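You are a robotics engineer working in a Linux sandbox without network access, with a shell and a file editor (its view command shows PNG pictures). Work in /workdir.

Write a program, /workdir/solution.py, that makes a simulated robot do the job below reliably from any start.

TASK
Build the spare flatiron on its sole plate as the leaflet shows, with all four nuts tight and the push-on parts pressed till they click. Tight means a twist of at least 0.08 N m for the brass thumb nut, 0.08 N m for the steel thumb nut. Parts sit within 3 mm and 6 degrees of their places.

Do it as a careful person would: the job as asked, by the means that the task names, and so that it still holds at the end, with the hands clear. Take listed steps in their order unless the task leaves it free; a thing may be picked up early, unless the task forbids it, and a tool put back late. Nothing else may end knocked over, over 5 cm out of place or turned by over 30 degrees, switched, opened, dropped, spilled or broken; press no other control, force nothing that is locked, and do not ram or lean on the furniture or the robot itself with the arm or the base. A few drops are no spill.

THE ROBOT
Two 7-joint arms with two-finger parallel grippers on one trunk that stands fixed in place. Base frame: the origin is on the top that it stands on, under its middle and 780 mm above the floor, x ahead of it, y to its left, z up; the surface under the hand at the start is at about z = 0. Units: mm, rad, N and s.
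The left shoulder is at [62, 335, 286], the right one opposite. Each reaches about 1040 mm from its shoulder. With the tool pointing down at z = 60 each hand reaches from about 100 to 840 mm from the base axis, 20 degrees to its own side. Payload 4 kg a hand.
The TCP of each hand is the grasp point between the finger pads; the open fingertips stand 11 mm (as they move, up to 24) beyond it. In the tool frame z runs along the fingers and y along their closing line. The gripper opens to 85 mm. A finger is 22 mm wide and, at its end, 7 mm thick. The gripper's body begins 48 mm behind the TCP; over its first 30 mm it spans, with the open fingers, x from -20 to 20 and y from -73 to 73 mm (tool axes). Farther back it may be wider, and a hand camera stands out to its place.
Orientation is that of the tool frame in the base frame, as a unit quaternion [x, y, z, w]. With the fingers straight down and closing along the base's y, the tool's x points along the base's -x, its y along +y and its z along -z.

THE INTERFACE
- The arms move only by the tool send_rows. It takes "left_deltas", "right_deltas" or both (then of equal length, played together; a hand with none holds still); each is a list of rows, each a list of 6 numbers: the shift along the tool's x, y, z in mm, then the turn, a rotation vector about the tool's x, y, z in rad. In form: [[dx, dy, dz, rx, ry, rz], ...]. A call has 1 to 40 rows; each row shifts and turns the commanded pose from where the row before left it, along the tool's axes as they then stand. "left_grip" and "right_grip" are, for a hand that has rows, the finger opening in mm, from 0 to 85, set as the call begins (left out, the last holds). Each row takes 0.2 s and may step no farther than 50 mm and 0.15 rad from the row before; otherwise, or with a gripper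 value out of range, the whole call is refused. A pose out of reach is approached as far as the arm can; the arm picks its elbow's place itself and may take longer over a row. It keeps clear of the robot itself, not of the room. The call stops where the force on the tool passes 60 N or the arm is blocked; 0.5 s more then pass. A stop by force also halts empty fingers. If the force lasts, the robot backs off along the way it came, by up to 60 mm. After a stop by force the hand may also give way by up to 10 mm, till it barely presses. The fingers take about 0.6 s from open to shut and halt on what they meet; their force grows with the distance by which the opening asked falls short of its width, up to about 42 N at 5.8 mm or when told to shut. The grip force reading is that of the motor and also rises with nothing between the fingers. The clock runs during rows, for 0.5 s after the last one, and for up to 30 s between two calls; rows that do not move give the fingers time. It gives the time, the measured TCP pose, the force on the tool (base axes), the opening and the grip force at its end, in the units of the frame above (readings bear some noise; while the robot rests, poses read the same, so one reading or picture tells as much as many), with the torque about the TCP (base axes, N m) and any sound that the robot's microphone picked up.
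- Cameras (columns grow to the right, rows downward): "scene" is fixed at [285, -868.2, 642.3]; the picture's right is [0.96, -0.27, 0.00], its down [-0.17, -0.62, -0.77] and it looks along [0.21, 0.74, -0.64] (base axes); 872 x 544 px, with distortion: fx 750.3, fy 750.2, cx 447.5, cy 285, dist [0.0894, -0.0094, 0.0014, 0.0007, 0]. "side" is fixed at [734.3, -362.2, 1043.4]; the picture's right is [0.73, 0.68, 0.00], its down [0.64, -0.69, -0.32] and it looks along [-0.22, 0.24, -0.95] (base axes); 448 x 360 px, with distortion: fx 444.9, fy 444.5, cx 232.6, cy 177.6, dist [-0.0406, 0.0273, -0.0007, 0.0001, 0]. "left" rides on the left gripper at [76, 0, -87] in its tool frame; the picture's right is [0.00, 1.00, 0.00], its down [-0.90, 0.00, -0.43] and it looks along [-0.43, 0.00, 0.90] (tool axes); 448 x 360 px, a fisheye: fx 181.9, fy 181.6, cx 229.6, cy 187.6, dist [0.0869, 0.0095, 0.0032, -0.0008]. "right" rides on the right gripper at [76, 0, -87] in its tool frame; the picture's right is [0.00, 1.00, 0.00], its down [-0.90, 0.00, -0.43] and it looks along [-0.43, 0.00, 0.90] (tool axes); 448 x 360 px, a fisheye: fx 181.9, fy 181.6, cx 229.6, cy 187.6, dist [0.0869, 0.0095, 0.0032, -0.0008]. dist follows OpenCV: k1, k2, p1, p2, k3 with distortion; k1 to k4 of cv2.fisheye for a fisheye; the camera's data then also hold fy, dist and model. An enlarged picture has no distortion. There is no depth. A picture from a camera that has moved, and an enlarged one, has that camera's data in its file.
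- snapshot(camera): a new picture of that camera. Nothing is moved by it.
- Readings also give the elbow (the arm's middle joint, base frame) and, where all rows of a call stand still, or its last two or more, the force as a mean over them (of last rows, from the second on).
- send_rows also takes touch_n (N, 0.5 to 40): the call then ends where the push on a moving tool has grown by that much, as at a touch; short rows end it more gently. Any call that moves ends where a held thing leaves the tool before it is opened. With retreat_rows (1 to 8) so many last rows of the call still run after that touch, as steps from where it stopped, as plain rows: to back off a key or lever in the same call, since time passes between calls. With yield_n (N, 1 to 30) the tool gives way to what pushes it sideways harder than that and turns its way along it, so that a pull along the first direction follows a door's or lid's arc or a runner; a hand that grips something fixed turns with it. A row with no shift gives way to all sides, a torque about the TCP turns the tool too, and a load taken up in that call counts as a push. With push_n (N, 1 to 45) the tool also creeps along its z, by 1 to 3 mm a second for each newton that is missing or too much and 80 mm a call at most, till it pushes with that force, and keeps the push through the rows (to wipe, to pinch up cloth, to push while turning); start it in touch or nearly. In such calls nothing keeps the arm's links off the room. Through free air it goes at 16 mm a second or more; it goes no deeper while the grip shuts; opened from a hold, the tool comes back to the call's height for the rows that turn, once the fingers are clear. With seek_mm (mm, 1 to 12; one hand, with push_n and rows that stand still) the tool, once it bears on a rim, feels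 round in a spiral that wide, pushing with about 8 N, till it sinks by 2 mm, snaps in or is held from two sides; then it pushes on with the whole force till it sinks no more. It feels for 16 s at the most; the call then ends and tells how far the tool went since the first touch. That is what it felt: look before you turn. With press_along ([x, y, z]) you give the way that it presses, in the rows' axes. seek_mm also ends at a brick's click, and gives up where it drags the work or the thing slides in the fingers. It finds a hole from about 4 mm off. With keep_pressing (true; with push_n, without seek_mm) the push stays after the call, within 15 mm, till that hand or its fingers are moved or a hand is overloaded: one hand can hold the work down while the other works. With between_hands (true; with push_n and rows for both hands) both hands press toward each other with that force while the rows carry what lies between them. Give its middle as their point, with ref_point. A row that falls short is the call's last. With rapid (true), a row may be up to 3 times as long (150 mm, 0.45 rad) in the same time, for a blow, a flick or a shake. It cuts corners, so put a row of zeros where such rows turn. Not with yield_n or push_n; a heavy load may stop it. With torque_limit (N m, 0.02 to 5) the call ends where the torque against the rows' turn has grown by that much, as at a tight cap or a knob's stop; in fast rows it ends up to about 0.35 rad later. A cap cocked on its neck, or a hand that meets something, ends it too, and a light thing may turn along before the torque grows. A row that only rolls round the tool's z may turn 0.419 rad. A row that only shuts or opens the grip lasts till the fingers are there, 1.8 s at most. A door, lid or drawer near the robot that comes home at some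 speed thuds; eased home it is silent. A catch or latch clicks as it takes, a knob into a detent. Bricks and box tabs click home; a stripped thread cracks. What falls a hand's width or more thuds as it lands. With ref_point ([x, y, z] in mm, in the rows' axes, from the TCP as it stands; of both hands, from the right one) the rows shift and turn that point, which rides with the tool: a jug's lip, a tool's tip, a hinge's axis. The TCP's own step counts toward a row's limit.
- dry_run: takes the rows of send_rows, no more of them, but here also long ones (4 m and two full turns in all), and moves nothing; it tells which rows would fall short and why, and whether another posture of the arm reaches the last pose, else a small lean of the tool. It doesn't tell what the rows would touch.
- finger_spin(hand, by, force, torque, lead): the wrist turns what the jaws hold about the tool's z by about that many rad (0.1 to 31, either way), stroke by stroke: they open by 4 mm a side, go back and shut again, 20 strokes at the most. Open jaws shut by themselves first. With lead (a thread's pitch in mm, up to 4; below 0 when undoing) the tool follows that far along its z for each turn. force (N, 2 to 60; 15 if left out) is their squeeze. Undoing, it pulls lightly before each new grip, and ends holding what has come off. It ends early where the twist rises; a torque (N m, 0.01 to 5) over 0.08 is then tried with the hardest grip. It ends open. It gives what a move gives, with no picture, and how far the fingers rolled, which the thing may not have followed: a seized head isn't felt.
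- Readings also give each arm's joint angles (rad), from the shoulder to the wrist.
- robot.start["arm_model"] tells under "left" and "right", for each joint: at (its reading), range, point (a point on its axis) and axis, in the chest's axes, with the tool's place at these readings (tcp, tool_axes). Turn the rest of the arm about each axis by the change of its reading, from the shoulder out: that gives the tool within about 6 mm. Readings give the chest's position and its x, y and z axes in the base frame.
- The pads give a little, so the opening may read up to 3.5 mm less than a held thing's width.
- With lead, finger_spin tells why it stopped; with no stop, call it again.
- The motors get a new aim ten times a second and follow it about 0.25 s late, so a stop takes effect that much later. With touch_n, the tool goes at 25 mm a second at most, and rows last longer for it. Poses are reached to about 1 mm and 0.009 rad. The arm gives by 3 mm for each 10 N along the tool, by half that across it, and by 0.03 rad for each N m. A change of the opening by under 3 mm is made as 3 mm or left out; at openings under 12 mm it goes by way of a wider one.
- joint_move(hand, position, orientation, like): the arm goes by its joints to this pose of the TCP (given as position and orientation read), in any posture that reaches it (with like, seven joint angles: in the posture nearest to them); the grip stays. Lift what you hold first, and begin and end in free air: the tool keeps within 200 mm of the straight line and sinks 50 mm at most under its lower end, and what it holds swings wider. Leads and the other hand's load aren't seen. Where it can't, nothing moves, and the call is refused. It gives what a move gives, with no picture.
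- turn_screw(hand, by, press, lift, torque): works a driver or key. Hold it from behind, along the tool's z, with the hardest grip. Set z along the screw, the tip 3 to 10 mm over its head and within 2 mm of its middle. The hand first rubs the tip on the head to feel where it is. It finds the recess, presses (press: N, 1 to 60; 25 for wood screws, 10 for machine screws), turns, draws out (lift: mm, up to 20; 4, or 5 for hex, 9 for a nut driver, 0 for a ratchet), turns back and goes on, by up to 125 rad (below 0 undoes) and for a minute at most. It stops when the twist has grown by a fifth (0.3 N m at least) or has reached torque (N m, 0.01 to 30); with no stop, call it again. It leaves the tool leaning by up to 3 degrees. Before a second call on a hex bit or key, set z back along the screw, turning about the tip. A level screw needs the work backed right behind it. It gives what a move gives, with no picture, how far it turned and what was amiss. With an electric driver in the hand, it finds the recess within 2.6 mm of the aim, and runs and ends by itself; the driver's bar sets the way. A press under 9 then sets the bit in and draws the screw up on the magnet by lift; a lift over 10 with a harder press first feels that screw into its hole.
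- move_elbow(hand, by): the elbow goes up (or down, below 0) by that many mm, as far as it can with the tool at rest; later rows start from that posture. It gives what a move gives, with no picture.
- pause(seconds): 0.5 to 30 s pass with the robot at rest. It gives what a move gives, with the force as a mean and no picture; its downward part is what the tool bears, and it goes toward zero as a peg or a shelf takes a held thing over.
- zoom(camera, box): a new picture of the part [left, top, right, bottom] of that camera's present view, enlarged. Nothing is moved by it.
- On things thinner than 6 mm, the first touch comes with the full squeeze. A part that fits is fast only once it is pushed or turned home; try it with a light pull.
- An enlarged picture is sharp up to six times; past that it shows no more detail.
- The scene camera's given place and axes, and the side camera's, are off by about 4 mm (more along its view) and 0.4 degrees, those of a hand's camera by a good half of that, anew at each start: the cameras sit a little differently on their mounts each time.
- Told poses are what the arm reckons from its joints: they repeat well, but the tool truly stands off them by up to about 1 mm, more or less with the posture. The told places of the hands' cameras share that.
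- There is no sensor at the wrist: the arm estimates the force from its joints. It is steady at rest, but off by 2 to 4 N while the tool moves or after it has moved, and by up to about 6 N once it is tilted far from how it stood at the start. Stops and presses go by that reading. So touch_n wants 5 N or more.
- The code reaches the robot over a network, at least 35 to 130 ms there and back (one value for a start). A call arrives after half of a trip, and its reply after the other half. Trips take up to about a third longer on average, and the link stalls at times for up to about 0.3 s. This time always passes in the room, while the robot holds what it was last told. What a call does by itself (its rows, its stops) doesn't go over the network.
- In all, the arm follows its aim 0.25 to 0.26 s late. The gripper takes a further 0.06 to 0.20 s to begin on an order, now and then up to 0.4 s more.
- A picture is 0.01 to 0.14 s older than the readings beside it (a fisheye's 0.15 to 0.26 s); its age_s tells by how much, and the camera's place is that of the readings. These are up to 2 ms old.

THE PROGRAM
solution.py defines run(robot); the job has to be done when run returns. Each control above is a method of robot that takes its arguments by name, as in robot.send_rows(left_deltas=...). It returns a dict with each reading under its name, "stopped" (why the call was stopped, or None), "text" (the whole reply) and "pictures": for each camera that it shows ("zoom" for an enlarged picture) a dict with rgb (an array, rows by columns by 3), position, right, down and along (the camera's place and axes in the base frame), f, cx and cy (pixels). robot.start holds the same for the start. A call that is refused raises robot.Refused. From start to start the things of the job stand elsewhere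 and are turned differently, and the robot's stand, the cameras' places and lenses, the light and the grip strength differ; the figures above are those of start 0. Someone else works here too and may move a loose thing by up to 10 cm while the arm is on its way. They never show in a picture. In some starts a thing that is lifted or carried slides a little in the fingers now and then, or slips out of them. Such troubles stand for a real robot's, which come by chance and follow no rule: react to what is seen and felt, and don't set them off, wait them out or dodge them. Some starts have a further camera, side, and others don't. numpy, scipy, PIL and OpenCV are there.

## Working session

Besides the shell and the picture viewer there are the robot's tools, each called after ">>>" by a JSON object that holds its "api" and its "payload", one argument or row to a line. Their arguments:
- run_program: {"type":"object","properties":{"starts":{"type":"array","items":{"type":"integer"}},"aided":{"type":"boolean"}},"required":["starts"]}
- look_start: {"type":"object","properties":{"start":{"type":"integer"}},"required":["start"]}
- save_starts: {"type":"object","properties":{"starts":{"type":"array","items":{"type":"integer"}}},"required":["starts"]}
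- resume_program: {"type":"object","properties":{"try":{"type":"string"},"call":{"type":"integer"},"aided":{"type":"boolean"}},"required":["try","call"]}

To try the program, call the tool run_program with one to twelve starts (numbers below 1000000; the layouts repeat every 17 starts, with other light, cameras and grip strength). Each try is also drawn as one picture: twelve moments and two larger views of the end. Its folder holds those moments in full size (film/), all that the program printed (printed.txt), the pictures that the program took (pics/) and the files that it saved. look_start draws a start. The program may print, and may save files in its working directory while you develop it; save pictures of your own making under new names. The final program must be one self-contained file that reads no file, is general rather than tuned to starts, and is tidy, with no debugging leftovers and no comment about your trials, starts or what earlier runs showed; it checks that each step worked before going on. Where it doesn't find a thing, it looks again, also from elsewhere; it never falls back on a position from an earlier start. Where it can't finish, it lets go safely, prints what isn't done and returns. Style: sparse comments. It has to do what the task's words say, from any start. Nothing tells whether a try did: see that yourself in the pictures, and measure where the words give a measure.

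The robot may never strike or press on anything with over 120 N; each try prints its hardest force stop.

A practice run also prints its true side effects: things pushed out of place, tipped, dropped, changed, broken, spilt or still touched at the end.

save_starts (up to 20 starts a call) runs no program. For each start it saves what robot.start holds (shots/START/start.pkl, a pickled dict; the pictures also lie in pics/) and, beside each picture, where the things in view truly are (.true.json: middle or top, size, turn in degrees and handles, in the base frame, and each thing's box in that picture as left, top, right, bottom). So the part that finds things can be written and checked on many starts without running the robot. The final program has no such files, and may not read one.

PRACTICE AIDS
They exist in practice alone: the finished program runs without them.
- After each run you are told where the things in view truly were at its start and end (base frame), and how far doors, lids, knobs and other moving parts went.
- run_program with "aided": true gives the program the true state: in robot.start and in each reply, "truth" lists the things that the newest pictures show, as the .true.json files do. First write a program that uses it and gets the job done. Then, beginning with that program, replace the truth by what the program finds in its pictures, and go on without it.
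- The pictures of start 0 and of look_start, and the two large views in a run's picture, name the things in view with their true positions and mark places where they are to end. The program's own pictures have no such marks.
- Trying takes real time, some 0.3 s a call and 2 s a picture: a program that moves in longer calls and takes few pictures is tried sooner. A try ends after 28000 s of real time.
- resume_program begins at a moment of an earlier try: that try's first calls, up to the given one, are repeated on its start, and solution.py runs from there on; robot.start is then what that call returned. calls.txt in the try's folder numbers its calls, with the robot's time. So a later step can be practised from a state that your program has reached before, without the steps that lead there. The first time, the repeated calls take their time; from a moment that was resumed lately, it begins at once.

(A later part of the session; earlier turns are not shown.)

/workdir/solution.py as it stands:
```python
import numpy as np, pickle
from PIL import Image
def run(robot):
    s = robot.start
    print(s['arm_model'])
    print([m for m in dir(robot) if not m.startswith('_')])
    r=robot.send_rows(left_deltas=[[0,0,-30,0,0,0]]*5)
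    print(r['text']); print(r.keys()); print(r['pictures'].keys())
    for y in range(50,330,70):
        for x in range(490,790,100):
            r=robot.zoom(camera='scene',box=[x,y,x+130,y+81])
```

View /workdir/pics/leaflet_a.png

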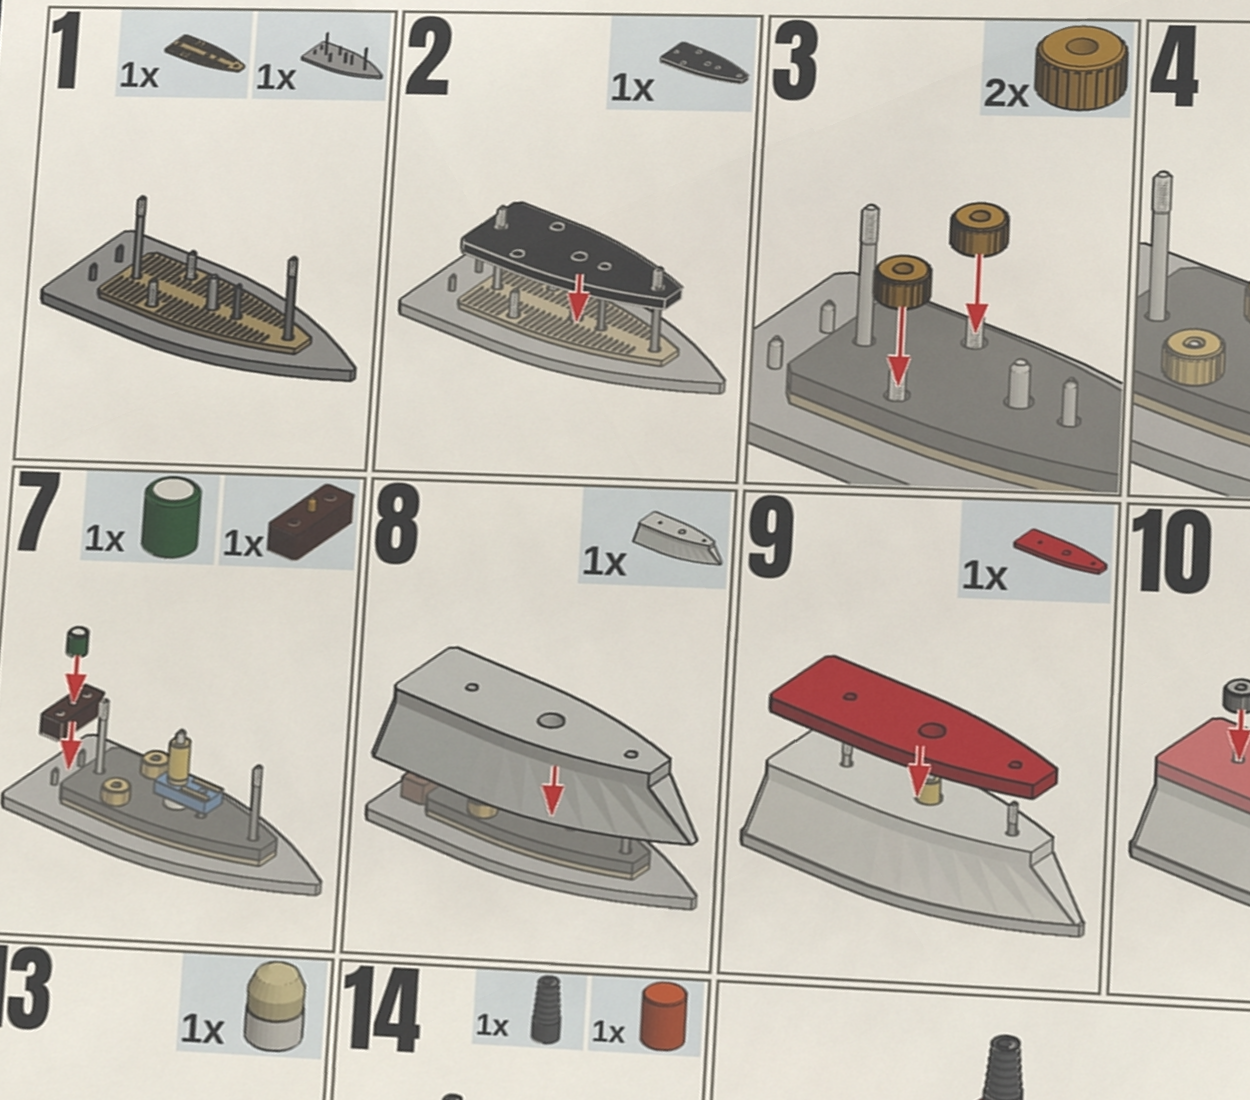

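View /workdir/pics/leaflet_b.png

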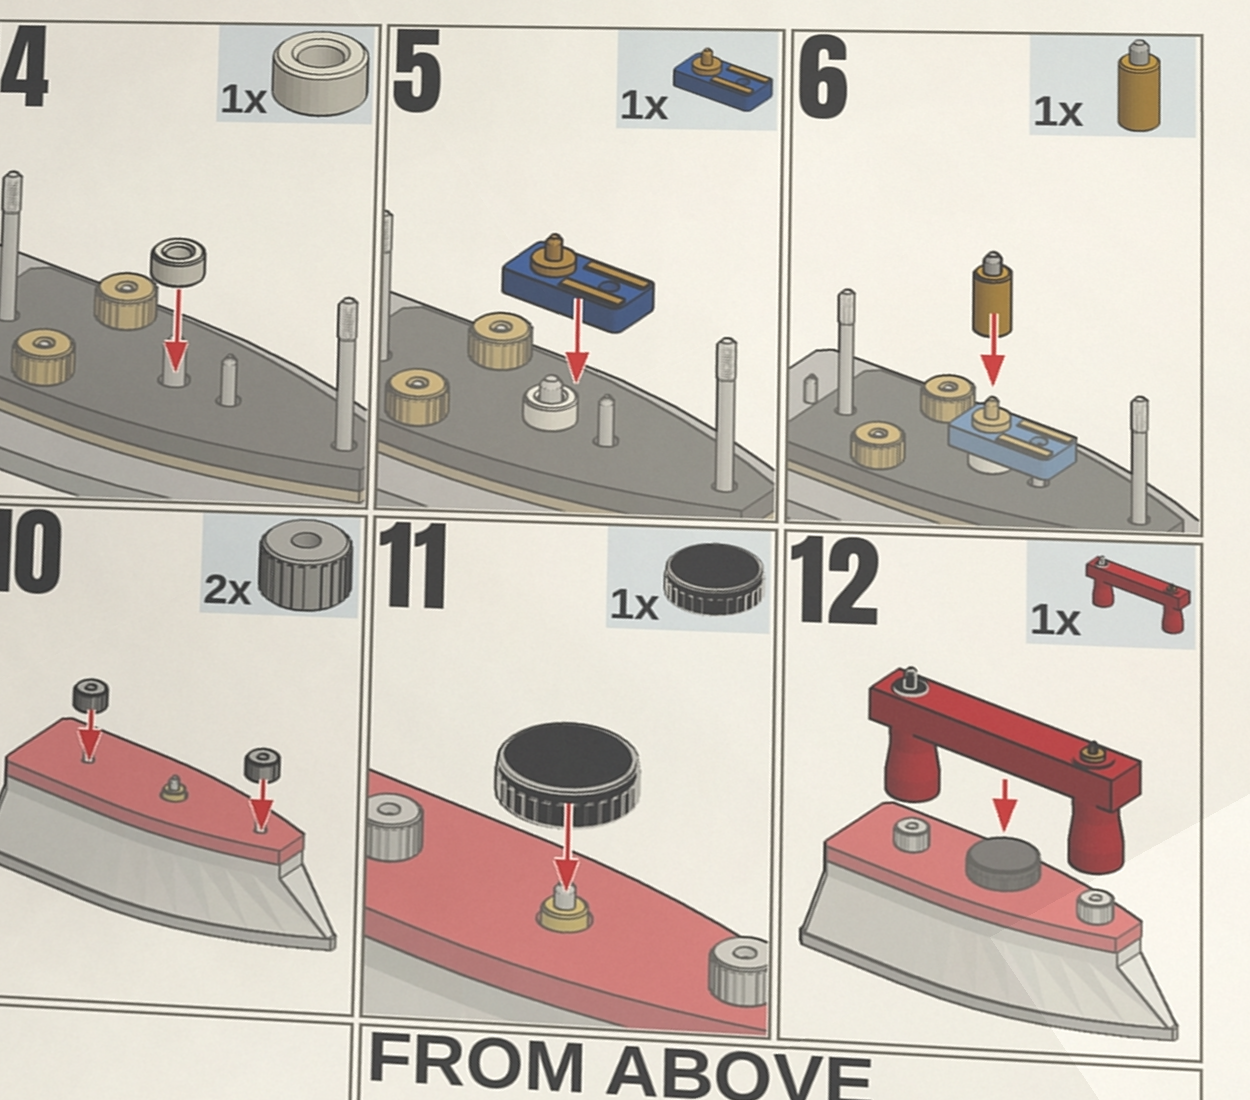

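View /workdir/pics/leaflet_c.png

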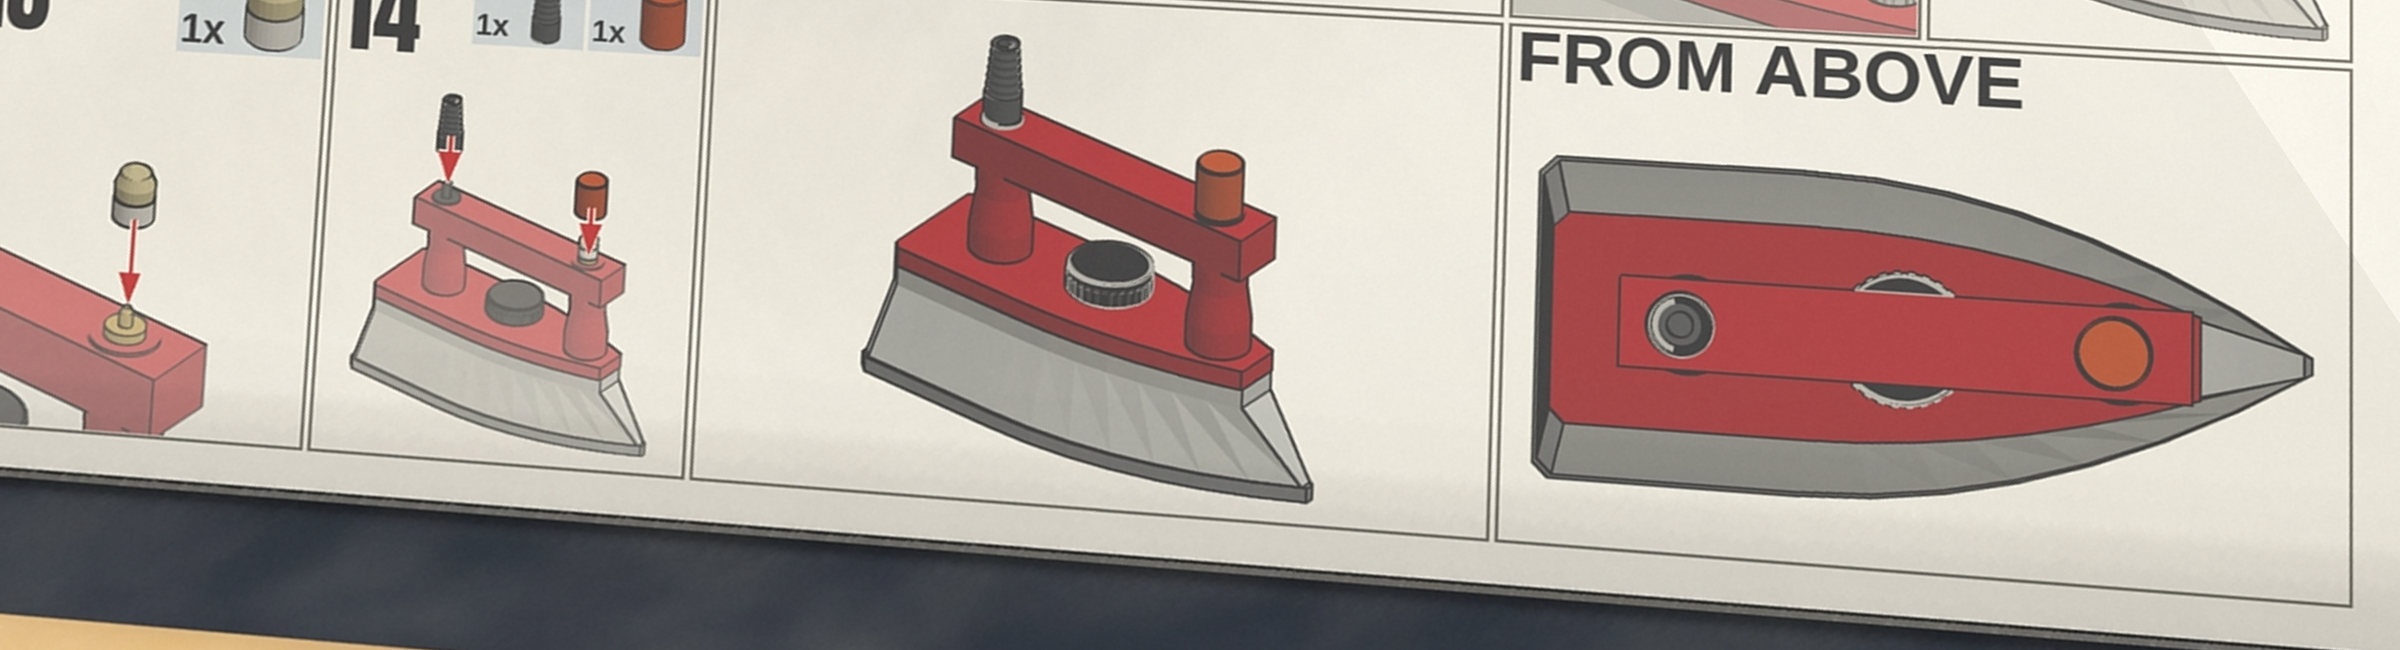

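```bash
cd /workdir; mkdir -p src dev
python3 - <<'EOF'
import pickle
s=pickle.load(open('/workdir/shots/0/start.pkl','rb'))
print(s['arm_model'])
for i in range(17):
    s=pickle.load(open(f'/workdir/shots/{i}/start.pkl','rb'))
    print(i,s['left_joint angles'],s['right_joint angles'],s['pictures']['left']['f'],s['pictures']['right']['f'],s['pictures']['left']['rgb'].shape, s['pictures']['left']['model'], s['chest position'])
EOF
python3 -c "import torch" ; python3 -c "import sklearn"; python3 -c "import numba"; python3 -c "import matplotlib"; which gcc g++ cc; pip list 2>/dev/null
```

```text
{'left': {'at': [0.30247, 0.39375, -0.38589, 1.34303, 0.14696, 1.43169, 2.46022], 'range': [[-3.05433, 3.05433], [-2.19911, 2.19911], [-3.05433, 3.05433], [0.03491, 2.53073], [-3.05433, 3.05433], [-2.04204, 2.04204], [-3.05433, 3.05433]], 'point': [[60.0, 330.0, -128.3], [61.6, 335.1, 0.0], [140.6, 317.2, 194.3], [213.7, 288.1, 389.5], [370.2, 153.1, 361.7], [451.5, 86.8, 347.1], [451.6, 86.7, 179.6]], 'axis': [[0.0, 0.0, -1.0], [0.2979, 0.9546, 0.0], [0.3663, -0.1143, 0.9235], [0.6078, 0.7808, -0.1445], [0.769, -0.6242, -0.1379], [0.6303, 0.7764, 0.0005], [0.001, -0.0001, -1.0]], 'slides': [False, False, False, False, False, False, False], 'tcp': [451.7, 86.6, 37.6], 'tool_axes': [[-1.0, 0.0006, -0.0009], [0.0006, 1.0, -0.0001], [0.001, -0.0001, -1.0]]}, 'right': {'at': [2.0909, -0.53198, 1.28509, 1.73817, 0.50859, 1.56853, 2.29476], 'range': [[-3.05433, 3.05433], [-2.19911, 2.19911], [-3.05433, 3.05433], [0.03491, 2.53073], [-3.05433, 3.05433], [-2.04204, 2.04204], [-3.05433, 3.05433]], 'point': [[60.0, -330.0, -128.3], [64.7, -327.3, 0.0], [123.2, -416.7, 181.3], [172.1, -505.7, 365.8], [305.4, -345.4, 368.3], [375.2, -265.7, 368.0], [375.1, -265.7, 200.6]], 'axis': [[0.0, 0.0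, 1.0], [-0.8678, -0.497, 0.0], [-0.2521, 0.4401, -0.8618], [-0.6555, 0.5775, 0.4866], [-0.6599, -0.7513, 0.0027], [-0.7513, 0.6599, -0.0003], [0.0001, 0.0006, 1.0]], 'slides': [False, False, False, False, False, False, False], 'tcp': [375.1, -265.7, 58.5], 'tool_axes': [[-1.0, -0.0033, 0.0001], [-0.0033, 1.0, -0.0006], [-0.0001, -0.0006, -1.0]]}}
0 [0.302, 0.394, -0.386, 1.344, 0.147, 1.431, 2.461] [2.091, -0.532, 1.285, 1.738, 0.508, 1.569, 2.295] 181.9 181.9 (360, 448, 3) fisheye [-0.1, -0.1, 285.9]
1 [0.272, 0.377, -0.38, 1.424, 0.141, 1.367, 2.485] [-0.684, 0.703, -1.4, 1.426, 0.693, 1.569, 2.477] 181.9 181.9 (360, 448, 3) fisheye [-0.0, -0.2, 285.9]
2 [0.545, 0.429, -0.415, 1.447, 0.176, 1.302, 2.168] [0.548, 0.473, 1.119, 1.698, -0.445, 1.255, -2.471] 181.9 181.9 (360, 448, 3) fisheye [0.1, -0.1, 285.8]
3 [0.525, 0.482, -0.162, 1.398, 0.079, 1.267, 2.45] [0.527, 0.44, 1.114, 1.724, -0.417, 1.237, -2.454] 181.9 181.9 (360, 448, 3) fisheye [0.0, 0.1, 285.8]
4 [0.166, 0.41, -0.541, 1.47, 0.215, 1.321, 2.419] [0.559, 0.363, 1.157, 1.456, -0.332, 1.534, -2.557] 181.9 181.9 (360, 448, 3) fisheye [-0.0, 0.1, 285.8]
5 [0.405, 0.661, -0.297, 1.026, 0.182, 1.478, 2.484] [0.499, 0.475, 1.112, 1.487, -0.426, 1.443, -2.52] 181.9 181.9 (360, 448, 3) fisheye [-0.1, -0.3, 285.8]
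6 [0.586, 0.744, -0.11, 0.74, 0.075, 1.662, 2.482] [0.325, 0.464, 1.033, 1.405, -0.396, 1.492, -2.45] 181.9 181.9 (360, 448, 3) fisheye [-0.2, 0.1, 285.7]
7 [0.773, 0.386, -0.091, 1.286, 0.033, 1.468, 2.278] [-0.407, 0.323, 0.403, 1.361, -0.126, 1.484, -2.342] 181.9 181.9 (360, 448, 3) fisheye [0.1, 0.2, 286.0]
8 [0.016, 0.476, 0.7, 1.454, -0.311, 1.323, -2.435] [0.524, 0.365, 1.131, 1.658, -0.339, 1.333, -2.48] 181.9 181.9 (360, 448, 3) fisheye [0.1, 0.0, 285.9]
9 [0.525, 0.702, -0.159, 0.895, 0.103, 1.55, 2.492] [-0.077, 0.391, 0.599, 1.607, -0.23, 1.213, -2.421] 181.9 181.9 (360, 448, 3) fisheye [0.1, 0.0, 285.8]
10 [0.932, 0.361, 0.182, 1.272, -0.065, 1.513, 2.382] [0.515, 0.408, 1.115, 1.719, -0.386, 1.255, -2.45] 181.9 181.9 (360, 448, 3) fisheye [0.1, 0.1, 285.7]
11 [0.435, 0.654, -0.253, 0.955, 0.154, 1.548, 2.503] [1.045, 0.461, 1.634, 1.845, -0.473, 1.353, -2.436] 181.9 181.9 (360, 448, 3) fisheye [0.0, 0.0, 285.8]
12 [0.391, 0.648, -0.34, 0.862, 0.202, 1.656, 2.494] [-2.265, -0.791, -1.246, 1.754, -0.744, 1.665, -2.086] 181.9 181.9 (360, 448, 3) fisheye [0.1, 0.0, 285.8]
13 [0.522, 0.733, -0.23, 0.853, 0.154, 1.567, 2.447] [0.01, 0.452, 0.681, 1.513, -0.291, 1.278, -2.436] 181.9 181.9 (360, 448, 3) fisheye [-0.1, 0.1, 285.8]
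14 [0.447, 0.44, -0.229, 1.393, 0.101, 1.318, 2.461] [-0.899, 0.693, -1.616, 1.665, 0.693, 1.525, 2.375] 181.9 181.9 (360, 448, 3) fisheye [0.2, -0.1, 285.9]
15 [0.476, 0.675, -0.202, 0.96, 0.127, 1.517, 2.499] [0.51, 0.293, 1.126, 1.548, -0.265, 1.466, -2.515] 181.9 181.9 (360, 448, 3) fisheye [-0.0, -0.1, 285.8]
16 [0.834, 0.658, 0.045, 0.958, -0.028, 1.527, 2.344] [0.051, 0.503, 0.787, 1.377, -0.353, 1.405, -2.41] 181.9 181.9 (360, 448, 3) fisheye [-0.1, -0.0, 285.7]Traceback (most recent call last):
  File "<string>", line 1, in <module>
    import torch
ModuleNotFoundError: No module named 'torch'
Traceback (most recent call last):
  File "<string>", line 1, in <module>
    import sklearn
ModuleNotFoundError: No module named 'sklearn'
Traceback (most recent call last):
  File "<string>", line 1, in <module>
    import numba
ModuleNotFoundError: No module named 'numba'
Traceback (most recent call last):
  File "<string>", line 1, in <module>
    import matplotlib
ModuleNotFoundError: No module named 'matplotlib'
which: no gcc in (/usr/local/sbin:/usr/local/bin:/usr/sbin:/usr/bin:/sbin:/bin)
which: no g++ in (/usr/local/sbin:/usr/local/bin:/usr/sbin:/usr/bin:/sbin:/bin)
which: no cc in (/usr/local/sbin:/usr/local/bin:/usr/sbin:/usr/bin:/sbin:/bin)
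```

```bash
cd /workdir; cat > dev/base.py <<'EOF'
import numpy as np, cv2, time, pickle
from scipy.spatial.transform import Rotation as Rot

def pose(R, p):
    T = np.eye(4); T[:3,:3] = R; T[:3,3] = p
    return T
def rv(v): return Rot.from_rotvec(v).as_matrix()
def down(yaw):
    c, s = np.cos(yaw), np.sin(yaw)
    return np.array([[c, s, 0], [s, -c, 0], [0, 0, -1.]])
class B:
    def __init__(s, robot):
        s.robot = robot; s.r = robot.start; s.log = []
    def T(s, h):
        return pose(Rot.from_quat(s.r[h+'_orientation']).as_matrix(), s.r[h+'_position'])
    def call(s, name, **k):
        t = time.time()
        r = getattr(s.robot, name)(**k)
        if 'left_position' in r: s.r = r
        s.dt = time.time() - t
        return r
    def rows(s, A, Bt, step=40, ang=0.14):
        w = Rot.from_matrix(A[:3,:3].T @ Bt[:3,:3]).as_rotvec()
        d = Bt[:3,3] - A[:3,3]
        n = max(1, int(np.ceil(max(np.linalg.norm(d)/step, np.linalg.norm(w)/ang))))
        return [list((A[:3,:3] @ rv(w*i/n)).T @ d / n) + list(w/n) for i in range(n)]
    def go(s, h, T, step=40, grip=None, **k):
        rows = s.rows(s.T(h), T, step)
        if grip is not None: k[h+'_grip'] = grip
        r = s.call('send_rows', **{h+'_deltas': [[float(x) for x in q] for q in rows]}, **k)
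        E = np.linalg.inv(T) @ s.T(h)
        print('go', h, len(rows), 'err', (s.T(h)[:3,3]-T[:3,3]).round(2), Rot.from_matrix(E[:3,:3]).as_rotvec().round(4), 'F', r[h+'_contact_force'], 'w', r[h+'_width'], 'q', r[h+'_joint angles'], 't', r['time_s'], 'real', round(s.dt,2), r['stopped'], [k for k in r if 'reach' in k])
        return r
    def zoom(s, h, box):
        r = s.call('zoom', camera=h, box=box)
        p = r['pictures']['zoom']
        print('zoom', box, p['rgb'].shape, p['f'], p['cx'], p['cy'], p['along'], 'real', round(s.dt,2), [t['name'] for t in r.get('truth', [])])
        s.log.append(dict(h=h, T=s.T(h), pic=p, truth=r.get('truth'), width=s.r[h+'_width']))
        return p
EOF
cat > dev/e1.py <<'EOF'
def run(robot):
    b = B(robot)
    b.go('right', pose(down(np.pi), [420,-250,200]))
    b.go('right', pose(down(np.pi), [420,-250,200]))
    b.go('right', pose(down(np.pi*.75), [420,-250,120]))
    r=b.call('snapshot', camera='right'); print(b.dt, r['text'], r.keys())
    for box in ([100,60,360,270],[170,100,290,196],[192,120,267,180],[210,130,250,162],[0,0,448,360],[20,100,120,180],[150,180,310,300]):
        b.zoom('right', box)
    b.go('left', pose(down(np.pi*1.25), [720,90,120]))
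    r=b.call('snapshot', camera='left'); print([t['name'] for t in r['truth']])
    for box in ([100,60,360,270],[170,100,290,196]):
        b.zoom('left', box)
    for q in ([560,110,630,180],[340,170,480,290]):
        b.zoom('scene',q) if False else print(b.call('zoom',camera='scene',box=q).get('truth'))
EOF
cat dev/base.py dev/e1.py > solution.py
```

```text
(no output)
```

>>> {"api": "run_program", "payload": {
  "starts": [0],
  "aided": true
}}

```text
start 0: the program ran to its end; ended at 7 s after 17 calls; force stops 0; side effects: none; picture: runs/004_start0/film.png
truly, at the start (base frame, mm): beige heating element middle [244.0, -152.0, 18.0], turned 45.0 degrees; black pressure plate middle [304.0, -212.0, 20.0], turned 45.0 degrees; white ceramic spacer middle [337.0, -335.0, 13.0], turned 78.0 degrees; blue thermostat middle [603.0, -173.0, 18.0], turned -135.0 degrees; brown terminal block middle [228.0, -281.0, 19.0], turned 79.0 degrees; shiny iron cover middle [618.0, 200.0, 29.0], turned 45.0 degrees; red iron deck middle [677.0, 125.0, 21.0], turned 45.0 degrees; brass thumb nut middle [342.0, -425.0, 7.0], turned -43.0 degrees; brass thumb nut middle [473.0, -131.0, 14.0], turned -100.0 degrees; yellow spindle middle [264.0, -375.0, 6.0], turned 78.0 degrees; green thermal fuse middle [525.0, -243.0, 16.0], turned -163.0 degrees; steel thumb nut middle [392.0, -366.0, 15.0], turned 103.0 degrees; steel thumb nut middle [452.0, -254.0, 15.0], turned 120.0 degrees; black temperature knob middle [408.0, -141.0, 15.0], turned -61.0 degrees; red iron handle middle [749.0, -26.0, 22.0], turned -129.0 degrees; small pilot bulb middle [616.0, 16.0, 15.0], turned -102.0 degrees
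truly, at the end (base frame, mm): beige heating element middle [244.0, -152.0, 18.0], turned 45.0 degrees; black pressure plate middle [304.0, -212.0, 20.0], turned 45.0 degrees; white ceramic spacer middle [337.0, -335.0, 13.0], turned 78.0 degrees; blue thermostat middle [603.0, -173.0, 18.0], turned -135.0 degrees; brown terminal block middle [228.0, -281.0, 19.0], turned 79.0 degrees; shiny iron cover middle [618.0, 200.0, 29.0], turned 45.0 degrees; red iron deck middle [677.0, 125.0, 21.0], turned 45.0 degrees; brass thumb nut middle [342.0, -425.0, 7.0], turned -43.0 degrees; brass thumb nut middle [473.0, -131.0, 14.0], turned -100.0 degrees; yellow spindle middle [264.0, -375.0, 6.0], turned 78.0 degrees; green thermal fuse middle [525.0, -243.0, 16.0], turned -163.0 degrees; steel thumb nut middle [392.0, -366.0, 15.0], turned 103.0 degrees; steel thumb nut middle [452.0, -254.0, 15.0], turned 120.0 degrees; black temperature knob middle [408.0, -141.0, 15.0], turned -61.0 degrees; red iron handle middle [749.0, -26.0, 22.0], turned -129.0 degrees; small pilot bulb middle [616.0, 16.0, 15.0], turned -102.0 degrees
aw': -129.0, 'tilt': 91, 'foot_top_z': [8.0, 36.0]}, {'name': 'small pilot bulb', 'centre': [616.0, 16.0, 15.0], 'size': [12.0, 12.0, 17.0], 'yaw': -102.0, 'tilt': 90, 'foot_top_z': [9.0, 21.0]}]
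[{'name': 'beige heating element', 'centre': [244.0, -152.0, 18.0], 'size': [133.0, 56.0, 4.0], 'yaw': 45.0, 'tilt': 0, 'foot_top_z': [16.0, 20.0]}, {'name': 'black pressure plate', 'centre': [304.0, -212.0, 20.0], 'size': [133.0, 56.0, 7.0], 'yaw': 45.0, 'tilt': 0, 'foot_top_z': [16.0, 23.0]}, {'name': 'white ceramic spacer', 'centre': [337.0, -335.0, 13.0], 'size': [14.0, 14.0, 8.0], 'yaw': 78.0, 'tilt': 0, 'foot_top_z': [9.0, 17.0]}, {'name': 'blue thermostat', 'centre': [603.0, -173.0, 18.0], 'size': [38.0, 18.0, 18.0], 'yaw': -135.0, 'tilt': 0, 'foot_top_z': [9.0, 27.0]}, {'name': 'brown terminal block', 'centre': [228.0, -281.0, 19.0], 'size': [16.0, 42.0, 19.0], 'yaw': 79.0, 'tilt': 0, 'foot_top_z': [9.0, 28.0]}, {'name': 'shiny iron cover', 'centre': [618.0, 200.0, 29.0], 'size': [197.0, 86.0, 40.0], 'yaw': 45.0, 'tilt': 0, 'foot_top_z': [9.0, 49.0]}, {'name': 'red iron deck', 'centre': [677.0, 125.0, 21.0], 'size': [168.0, 58.0, 9.0], 'yaw': 45.0, 'tilt': 0, 'foot_top_z': [16.0, 25.0]}, {'name': 'brass thumb nut', 'centre': [342.0, -425.0, 7.0], 'size': [16.0, 16.0, 10.0], 'yaw': -43.0, 'tilt': 90, 'foot_top_z': [-3.0, 18.0]}, {'name': 'brass thumb nut', 'centre': [473.0, -131.0, 14.0], 'size': [16.0, 16.0, 10.0], 'yaw': -100.0, 'tilt': 0, 'foot_top_z': [9.0, 19.0]}, {'name': 'yellow spindle', 'centre': [264.0, -375.0, 6.0], 'size': [12.0, 12.0, 30.0], 'yaw': 78.0, 'tilt': 90, 'foot_top_z': [-2.0, 14.0]}, {'name': 'green thermal fuse', 'centre': [525.0, -243.0, 16.0], 'size': [12.0, 12.0, 14.0], 'yaw': -163.0, 'tilt': 0, 'foot_top_z': [9.0, 23.0]}, {'name': 'steel thumb nut', 'centre': [392.0, -366.0, 15.0], 'size': [17.0, 17.0, 12.0], 'yaw': 103.0, 'tilt': 0, 'foot_top_z': [9.0, 21.0]}, {'name': 'steel thumb nut', 'centre': [452.0, -254.0, 15.0], 'size': [17.0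, 17.0, 12.0], 'yaw': 120.0, 'tilt': 0, 'foot_top_z': [9.0, 21.0]}, {'name': 'black temperature knob', 'centre': [408.0, -141.0, 15.0], 'size': [36.0, 36.0, 12.0], 'yaw': -61.0, 'tilt': 0, 'foot_top_z': [9.0, 21.0]}, {'name': 'red iron handle', 'centre': [749.0, -26.0, 22.0], 'size': [148.0, 27.0, 76.0], 'yaw': -129.0, 'tilt': 91, 'foot_top_z': [8.0, 36.0]}, {'name': 'small pilot bulb', 'centre': [616.0, 16.0, 15.0], 'size': [12.0, 12.0, 17.0], 'yaw': -102.0, 'tilt': 90, 'foot_top_z': [9.0, 21.0]}]
```

```bash
cd /workdir; cut -c1-260 runs/004_start0/printed.txt | grep -v "^left_\|^right_\|^chest"; cat runs/004_start0/calls.txt | cut -c1-200; ls runs/004_start0/pics; cat > dev/sheet.py <<'EOF'
import sys,cv2,numpy as np
def sheet(files,out,cols=3,scale=1.0,label=True):
    ims=[cv2.imread(f) if isinstance(f,str) else f for f in files]
    ims=[cv2.resize(i,None,fx=scale,fy=scale,interpolation=cv2.INTER_AREA if scale<1 else cv2.INTER_CUBIC) for i in ims]
    h=max(i.shape[0] for i in ims);w=max(i.shape[1] for i in ims)
    rows=(len(ims)+cols-1)//cols
    W=np.zeros((h*rows,w*cols,3),np.uint8)
    for k,i in enumerate(ims):
        y,x=(k//cols)*h,(k%cols)*w
        W[y:y+i.shape[0],x:x+i.shape[1]]=i
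        if label and isinstance(files[k],str): cv2.putText(W,files[k].split('/')[-1][:-4],(x+3,y+13),0,0.45,(255,255,0),1)
    cv2.imwrite(out,W)
if __name__=='__main__':
    sheet(sys.argv[4:],sys.argv[1],int(sys.argv[2]),float(sys.argv[3]))
EOF
python3 dev/sheet.py pics/s.png 4 1 runs/004_start0/pics/00[1-9]*.png runs/004_start0/pics/01[01]*.png
```

```text
go right 4 err [ 0.3  0.6 -0.4] [ 0.004  0.002 -0.004] F [-1.5, 1.0, -1.2] w 85.1 q [2.398, -0.691, 1.682, 1.943, 0.742, 1.22, 2.155] t 1.4 real 1.2 None []
go right 1 err [ 0.  -0.6 -0.4] [ 0.002 -0.     0.004] F [-0.7, 1.0, -0.7] w 85.1 q [2.391, -0.689, 1.681, 1.946, 0.74, 1.216, 2.15] t 2.1 real 0.62 None []
go right 6 err [-0.3  0.4  0.6] [-0.0037  0.0015  0.0005] F [-0.6, 0.9, 0.2] w 85.1 q [2.56, -0.656, 2.047, 2.066, 0.764, 0.894, 1.405] t 3.9 real 1.51 None []
0.5733606815338135 taken dict_keys(['stopped', 'text', 'taken', 'truth', 'pictures'])
zoom [100, 60, 360, 270] (448, 448, 3) 236.5 222.9 269.0 [ 0.3053 -0.2992 -0.904 ] real 0.4 ['beige heating element', 'black pressure plate', 'white ceramic spacer', 'blue thermostat', 'brown terminal block', 'shiny iron cover', 'red iron deck', 'brass thumb n
zoom [170, 100, 290, 196] (448, 448, 3) 622.3 222.2 372.8 [ 0.3054 -0.2989 -0.9041] real 0.34 ['beige heating element', 'black pressure plate', 'white ceramic spacer', 'blue thermostat', 'brown terminal block', 'shiny iron cover', 'red iron deck', 'brass thumb
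zoom [192, 120, 267, 180] (448, 448, 3) 1038.3 224.5 448.2 [ 0.3055 -0.2986 -0.9041] real 0.33 ['beige heating element', 'black pressure plate', 'white ceramic spacer', 'blue thermostat', 'brown terminal block', 'shiny iron cover', 'red iron deck', 'brass thum
zoom [210, 130, 250, 162] (448, 448, 3) 1671.3 220.1 614.8 [ 0.3056 -0.2984 -0.9042] real 0.33 ['beige heating element', 'black pressure plate', 'white ceramic spacer', 'blue thermostat', 'brown terminal block', 'shiny iron cover', 'red iron deck', 'brass thum
zoom [0, 0, 448, 360] (448, 448, 3) 104.5 223.8 223.8 [ 0.3056 -0.2982 -0.9042] real 0.51 ['beige heating element', 'black pressure plate', 'white ceramic spacer', 'blue thermostat', 'brown terminal block', 'shiny iron cover', 'red iron deck', 'brass thumb nut
zoom [20, 100, 120, 180] (448, 448, 3) 374.7 695.9 378.1 [ 0.3056 -0.2981 -0.9042] real 0.35 ['beige heating element', 'black pressure plate', 'white ceramic spacer', 'blue thermostat', 'brown terminal block', 'shiny iron cover', 'red iron deck', 'brass thumb 
zoom [150, 180, 310, 300] (448, 448, 3) 437.3 222.6 75.8 [ 0.3057 -0.298  -0.9043] real 0.34 ['beige heating element', 'black pressure plate', 'white ceramic spacer', 'blue thermostat', 'brown terminal block', 'shiny iron cover', 'red iron deck', 'brass thumb 
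go left 9 err [-0.1 -0.4  0. ] [ 0.0011  0.0026 -0.0005] F [-1.1, -0.2, 0.7] w 85.1 q [0.316, 1.183, -0.152, 0.445, 0.138, 1.517, 1.972] t 6.8 real 1.94 None []
['beige heating element', 'black pressure plate', 'white ceramic spacer', 'blue thermostat', 'brown terminal block', 'shiny iron cover', 'red iron deck', 'brass thumb nut', 'brass thumb nut', 'yellow spindle', 'green thermal fuse', 'steel thumb nut', 'steel th
zoom [100, 60, 360, 270] (448, 448, 3) 236.5 222.9 269.0 [ 0.3014  0.3026 -0.9042] real 0.5 ['beige heating element', 'black pressure plate', 'white ceramic spacer', 'blue thermostat', 'brown terminal block', 'shiny iron cover', 'red iron deck', 'brass thumb n
zoom [170, 100, 290, 196] (448, 448, 3) 622.3 222.2 372.8 [ 0.3018  0.3026 -0.9041] real 0.43 ['beige heating element', 'black pressure plate', 'white ceramic spacer', 'blue thermostat', 'brown terminal block', 'shiny iron cover', 'red iron deck', 'brass thumb
[{'name': 'beige heating element', 'centre': [244.0, -152.0, 18.0], 'size': [133.0, 56.0, 4.0], 'yaw': 45.0, 'tilt': 0, 'foot_top_z': [16.0, 20.0]}, {'name': 'black pressure plate', 'centre': [304.0, -212.0, 20.0], 'size': [133.0, 56.0, 7.0], 'yaw': 45.0, 'til
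[{'name': 'beige heating element', 'centre': [244.0, -152.0, 18.0], 'size': [133.0, 56.0, 4.0], 'yaw': 45.0, 'tilt': 0, 'foot_top_z': [16.0, 20.0]}, {'name': 'black pressure plate', 'centre': [304.0, -212.0, 20.0], 'size': [133.0, 56.0, 7.0], 'yaw': 45.0, 'til
1 1.4 s send_rows
2 2.1 s send_rows
3 3.9 s send_rows
4 4.0 s snapshot
5 4.0 s zoom
6 4.1 s zoom
7 4.2 s zoom
8 4.2 s zoom
9 4.3 s zoom
10 4.4 s zoom
11 4.5 s zoom
12 6.8 s send_rows
13 6.9 s snapshot
14 7.0 s zoom
15 7.1 s zoom
16 7.1 s zoom
17 7.2 s zoom
000_left.json
000_left.png
000_right.json
000_right.png
000_scene.json
000_scene.png
000_side.json
000_side.png
004_right.json
004_right.png
005_zoom.json
005_zoom.png
006_zoom.json
006_zoom.png
007_zoom.json
007_zoom.png
008_zoom.json
008_zoom.png
009_zoom.json
009_zoom.png
010_zoom.json
010_zoom.png
011_zoom.json
011_zoom.png
014_left.json
014_left.png
015_zoom.json
015_zoom.png
016_zoom.json
016_zoom.png
017_zoom.json
017_zoom.png
018_zoom.json
018_zoom.png
```

View /workdir/pics/s.png

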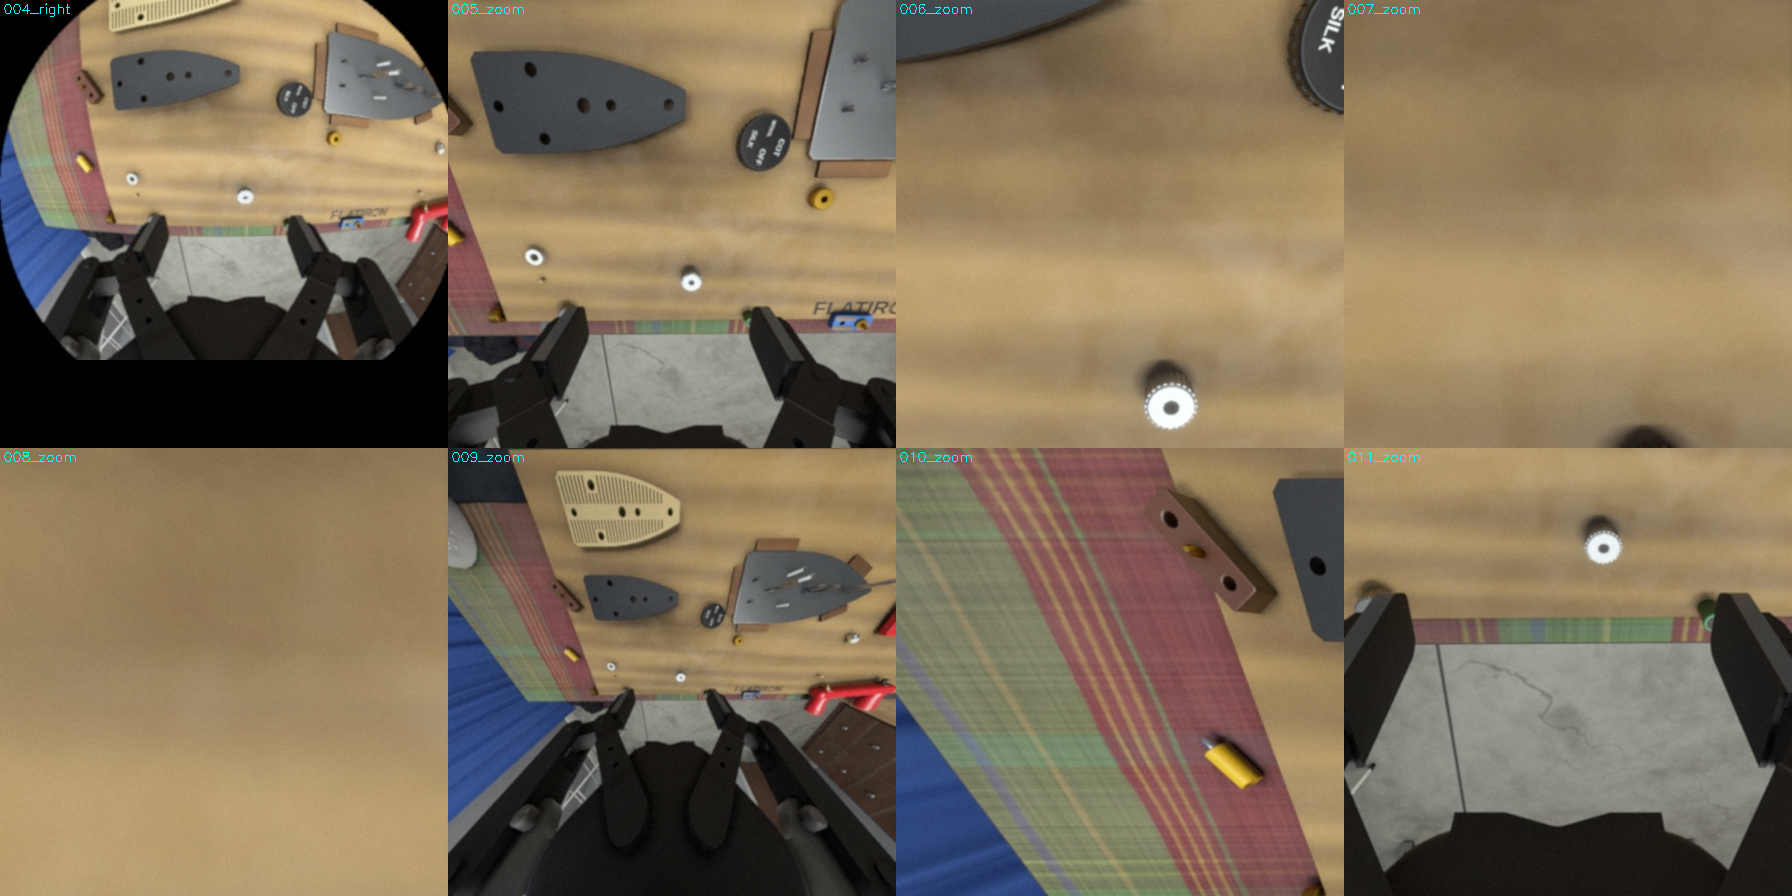

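```bash
cd /workdir; cat >> dev/base.py <<'EOF'
    def cam(s, h):
        p = s.robot.start['pictures'][h]
        T0 = pose(Rot.from_quat(s.robot.start[h+'_orientation']).as_matrix(), s.robot.start[h+'_position'])
        C0 = pose(np.array([p['right'], p['down'], p['along']]).T, p['position'])
        return s.T(h) @ np.linalg.inv(T0) @ C0
    def look(s, h, P, half, tag=None):
        p = s.robot.start['pictures'][h]; C = s.cam(h)
        q = C[:3,:3].T @ (np.array(P, float) - C[:3,3]); d = np.linalg.norm(q)
        th = np.arctan2(np.hypot(q[0], q[1]), q[2]); k = p['dist']
        rd = th*(1+k[0]*th**2+k[1]*th**4+k[2]*th**6+k[3]*th**8)/max(np.hypot(q[0], q[1]),1e-9)
        u, v = p['cx']+p['f']*rd*q[0], p['cy']+p['fy']*rd*q[1]
        r = max(half/d*p['f'], 16)
        box = [int(max(0,u-r)), int(max(0,v-r)), int(min(448,u+r)), int(min(360,v+r))]
        try: r = s.call('zoom', camera=h, box=box)
        except s.robot.Refused as e:
            print('refused', box, e); return
        s.log.append(dict(h=h, T=s.T(h), pic=r['pictures']['zoom'], tag=tag, box=box, width=s.r[h+'_width'], q=s.r[h+'_joint angles']))
    def save(s, name='log.pkl'):
        pickle.dump(s.log, open(name, 'wb'))
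EOF
cat > dev/e2.py <<'EOF'
def run(robot):
    b = B(robot)
    tr = robot.start['truth']
    D = np.radians
    def visit(h, P, yaws, half, tag, z=45, back=20):
        for y in yaws:
            y = D(y)
            T = pose(down(y), [P[0]-back*np.cos(y), P[1]-back*np.sin(y), max(z, 0)])
            b.go(h, T); b.call('pause', seconds=1.0)
            b.look(h, P, half, tag)
    b.go('right', pose(down(np.pi), [420,-250,150]))
    small = [t for t in tr if max(t['size'])<50 and t['centre'][1]<-100]
    b.go('right', pose(down(D(90)), [420,-250,80]))
    for yaw in (90, 0, -90):
        for t in small:
            visit('right', t['centre'], [yaw], max(t['size'])*0.7+6, t['name'], z=55)
        for t in tr[:2]:
            visit('right', t['centre'], [yaw], 80, t['name'], z=55, back=40)
            for du in (-45, 0, 45):
                b.look('right', np.array(t['centre'])+du*np.array([.707,.707,0]), 35, t['name']+'_d')
        b.go('right', pose(down(D(yaw)), [420,-250,100]))
    b.go('right', pose(down(D(-90)), [350,-400,200]))
    b.go('left', pose(down(D(-90)), [550,0,200]))
    for yaw in (-90, -20, 50):
        for P,half,tag in (([616,16,15],20,'bulb'),([749,-26,22],90,'handle'),([677,125,21],95,'deck'),([618,200,29],110,'cover')):
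            visit('left', P, [yaw], half, tag, z=85, back=50)
            if half>50:
                for du in (-55, 0, 55):
                    b.look('left', np.array(P)+du*np.array([.707,.707,0]), 45, tag+'_d')
        visit('left', [800,130,15], [yaw], 70, 'capsleeve', z=70, back=20)
        visit('left', [485,-20,30], [yaw], 120, 'sole', z=110, back=40)
        for du in (-60,-20,20,60):
            b.look('left', np.array([485,-20,30])+du*np.array([.707,.707,0]), 45, 'sole_d')
    b.save()
    print('x'*10)
EOF
sed -i "s/        print('go', h, len(rows)/        if r['stopped'] or [k for k in r if 'reach' in k]: print('go', h, len(rows)/" dev/base.py
cat dev/base.py dev/e2.py > solution.py
```

```text
(no output)
```

>>> {"api": "run_program", "payload": {
  "starts": [0],
  "aided": true
}}

```text
start 0: the program ran to its end; ended at 241 s after 226 calls; force stops 0; side effects: none; picture: runs/005_start0/film.png
truly, at the start (base frame, mm): beige heating element middle [244.0, -152.0, 18.0], turned 45.0 degrees; black pressure plate middle [304.0, -212.0, 20.0], turned 45.0 degrees; white ceramic spacer middle [337.0, -335.0, 13.0], turned 78.0 degrees; blue thermostat middle [603.0, -173.0, 18.0], turned -135.0 degrees; brown terminal block middle [228.0, -281.0, 19.0], turned 79.0 degrees; shiny iron cover middle [618.0, 200.0, 29.0], turned 45.0 degrees; red iron deck middle [677.0, 125.0, 21.0], turned 45.0 degrees; brass thumb nut middle [342.0, -425.0, 7.0], turned -43.0 degrees; brass thumb nut middle [473.0, -131.0, 14.0], turned -100.0 degrees; yellow spindle middle [264.0, -375.0, 6.0], turned 78.0 degrees; green thermal fuse middle [525.0, -243.0, 16.0], turned -163.0 degrees; steel thumb nut middle [392.0, -366.0, 15.0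], turned 103.0 degrees; steel thumb nut middle [452.0, -254.0, 15.0], turned 120.0 degrees; black temperature knob middle [408.0, -141.0, 15.0], turned -61.0 degrees; red iron handle middle [749.0, -26.0, 22.0], turned -129.0 degrees; small pilot bulb middle [616.0, 16.0, 15.0], turned -102.0 degrees
truly, at the end (base frame, mm): beige heating element middle [244.0, -152.0, 18.0], turned 45.0 degrees; black pressure plate middle [304.0, -212.0, 20.0], turned 45.0 degrees; white ceramic spacer middle [337.0, -335.0, 13.0], turned 78.0 degrees; blue thermostat middle [603.0, -173.0, 18.0], turned -135.0 degrees; brown terminal block middle [228.0, -281.0, 19.0], turned 79.0 degrees; shiny iron cover middle [618.0, 200.0, 29.0], turned 45.0 degrees; red iron deck middle [677.0, 125.0, 21.0], turned 45.0 degrees; brass thumb nut middle [342.0, -425.0, 7.0], turned -43.0 degrees; brass thumb nut middle [473.0, -131.0, 14.0], turned -100.0 degrees; yellow spindle middle [264.0, -375.0, 6.0], turned 78.0 degrees; green thermal fuse middle [525.0, -243.0, 16.0], turned -163.0 degrees; steel thumb nut middle [392.0, -366.0, 15.0], turned 103.0 degrees; steel thumb nut middle [452.0, -254.0, 15.0], turned 120.0 degrees; black temperature knob middle [408.0, -141.0, 15.0], turned -61.0 degrees; red iron handle middle [749.0, -26.0, 22.0], turned -129.0 degrees; small pilot bulb middle [616.0, 16.0, 15.0], turned -102.0 degrees
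roached as far as the arm can']
go right 9 err [51.3 60.9 -0.6] [ 0.     0.    -0.006] F [-0.9, 1.5, -0.9] w 85.1 q [2.723, -0.464, 2.635, 2.529, 0.845, 0.295, -0.859] t 84.0 real 2.84 None ['right hand out of reach, approached as far as the arm can']
go right 5 err [16.4  2.5 -0.5] [-0.004  0.002  0.   ] F [-1.2, 1.6, -1.1] w 85.1 q [3.06, -1.079, 1.637, 2.525, 1.319, 1.141, -2.37] t 103.4 real 2.33 None ['right hand out of reach, approached as far as the arm can']
go right 2 err [-15.2  24.6   0.4] [-0.004 -0.004  0.   ] F [0.5, 0.3, 0.6] w 85.1 q [3.06, -1.724, 1.019, 2.529, 1.187, 2.007, -2.491] t 108.2 real 2.53 None ['right hand out of reach, approached as far as the arm can']
go right 10 err [53.2 14.   0.4] [-0.0028 -0.     -0.0028] F [0.4, 1.6, -1.9] w 85.1 q [2.777, -0.571, 2.278, 2.532, 1.122, 0.471, -3.058] t 124.4 real 2.82 None ['right hand out of reach, approached as far as the arm can']
go right 9 err [32.2 39.   0. ] [0.     0.     0.0028] F [-0.5, 2.9, -1.7] w 85.1 q [2.63, -0.492, 2.515, 2.531, 0.967, 0.344, -2.569] t 136.2 real 2.2 None ['right hand out of reach, approached as far as the arm can']
go right 5 err [117.7  -7.1   0.9] [-0.0071  0.0014  0.0028] F [0.6, 0.6, 0.0] w 85.1 q [3.06, -0.775, 2.204, 2.119, 0.949, 0.761, -3.058] t 152.1 real 0.78 None ['right hand out of reach, approached as far as the arm can']
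go left 4 err [-24.1   8.2  -0.6] [ 0.0028  0.0057 -0.0028] F [1.1, -1.2, 0.3] w 85.1 q [0.422, 1.395, 0.169, 0.061, -0.171, 1.681, 1.154] t 169.6 real 1.88 None ['left hand out of reach, approached as far as the arm can']
go left 6 err [-28.6  16.1   2.8] [ 0.0028  0.0057 -0.0028] F [-0.4, -0.2, 0.0] w 85.1 q [0.225, 1.421, 0.162, 0.037, -0.166, 1.681, 1.347] t 182.2 real 2.42 None ['left hand out of reach, approached as far as the arm can']
go left 6 err [-15.21   6.06   2.7 ] [ 0.005   0.0052 -0.0033] F [0.3, -0.9, -0.2] w 85.1 q [0.274, 1.405, 0.464, 0.068, -0.456, 1.669, 0.103] t 208.6 real 3.06 None ['left hand out of reach, approached as far as the arm can']
go left 4 err [-35.76  11.8   -0.4 ] [-0.0098  0.0021 -0.001 ] F [0.6, 0.2, -1.1] w 85.1 q [0.595, 1.386, 1.014, 0.099, -1.002, 1.695, -1.384] t 223.3 real 3.01 None ['left hand out of reach, approached as far as the arm can']
go left 6 err [-27.14   6.92   2.7 ] [-0.0035  0.0028  0.0017] F [-1.4, -1.2, -0.5] w 85.1 q [0.307, 1.417, 0.977, 0.033, -0.972, 1.702, -1.152] t 234.4 real 2.35 None ['left hand out of reach, approached as far as the arm can']
xxxxxxxxxx
```

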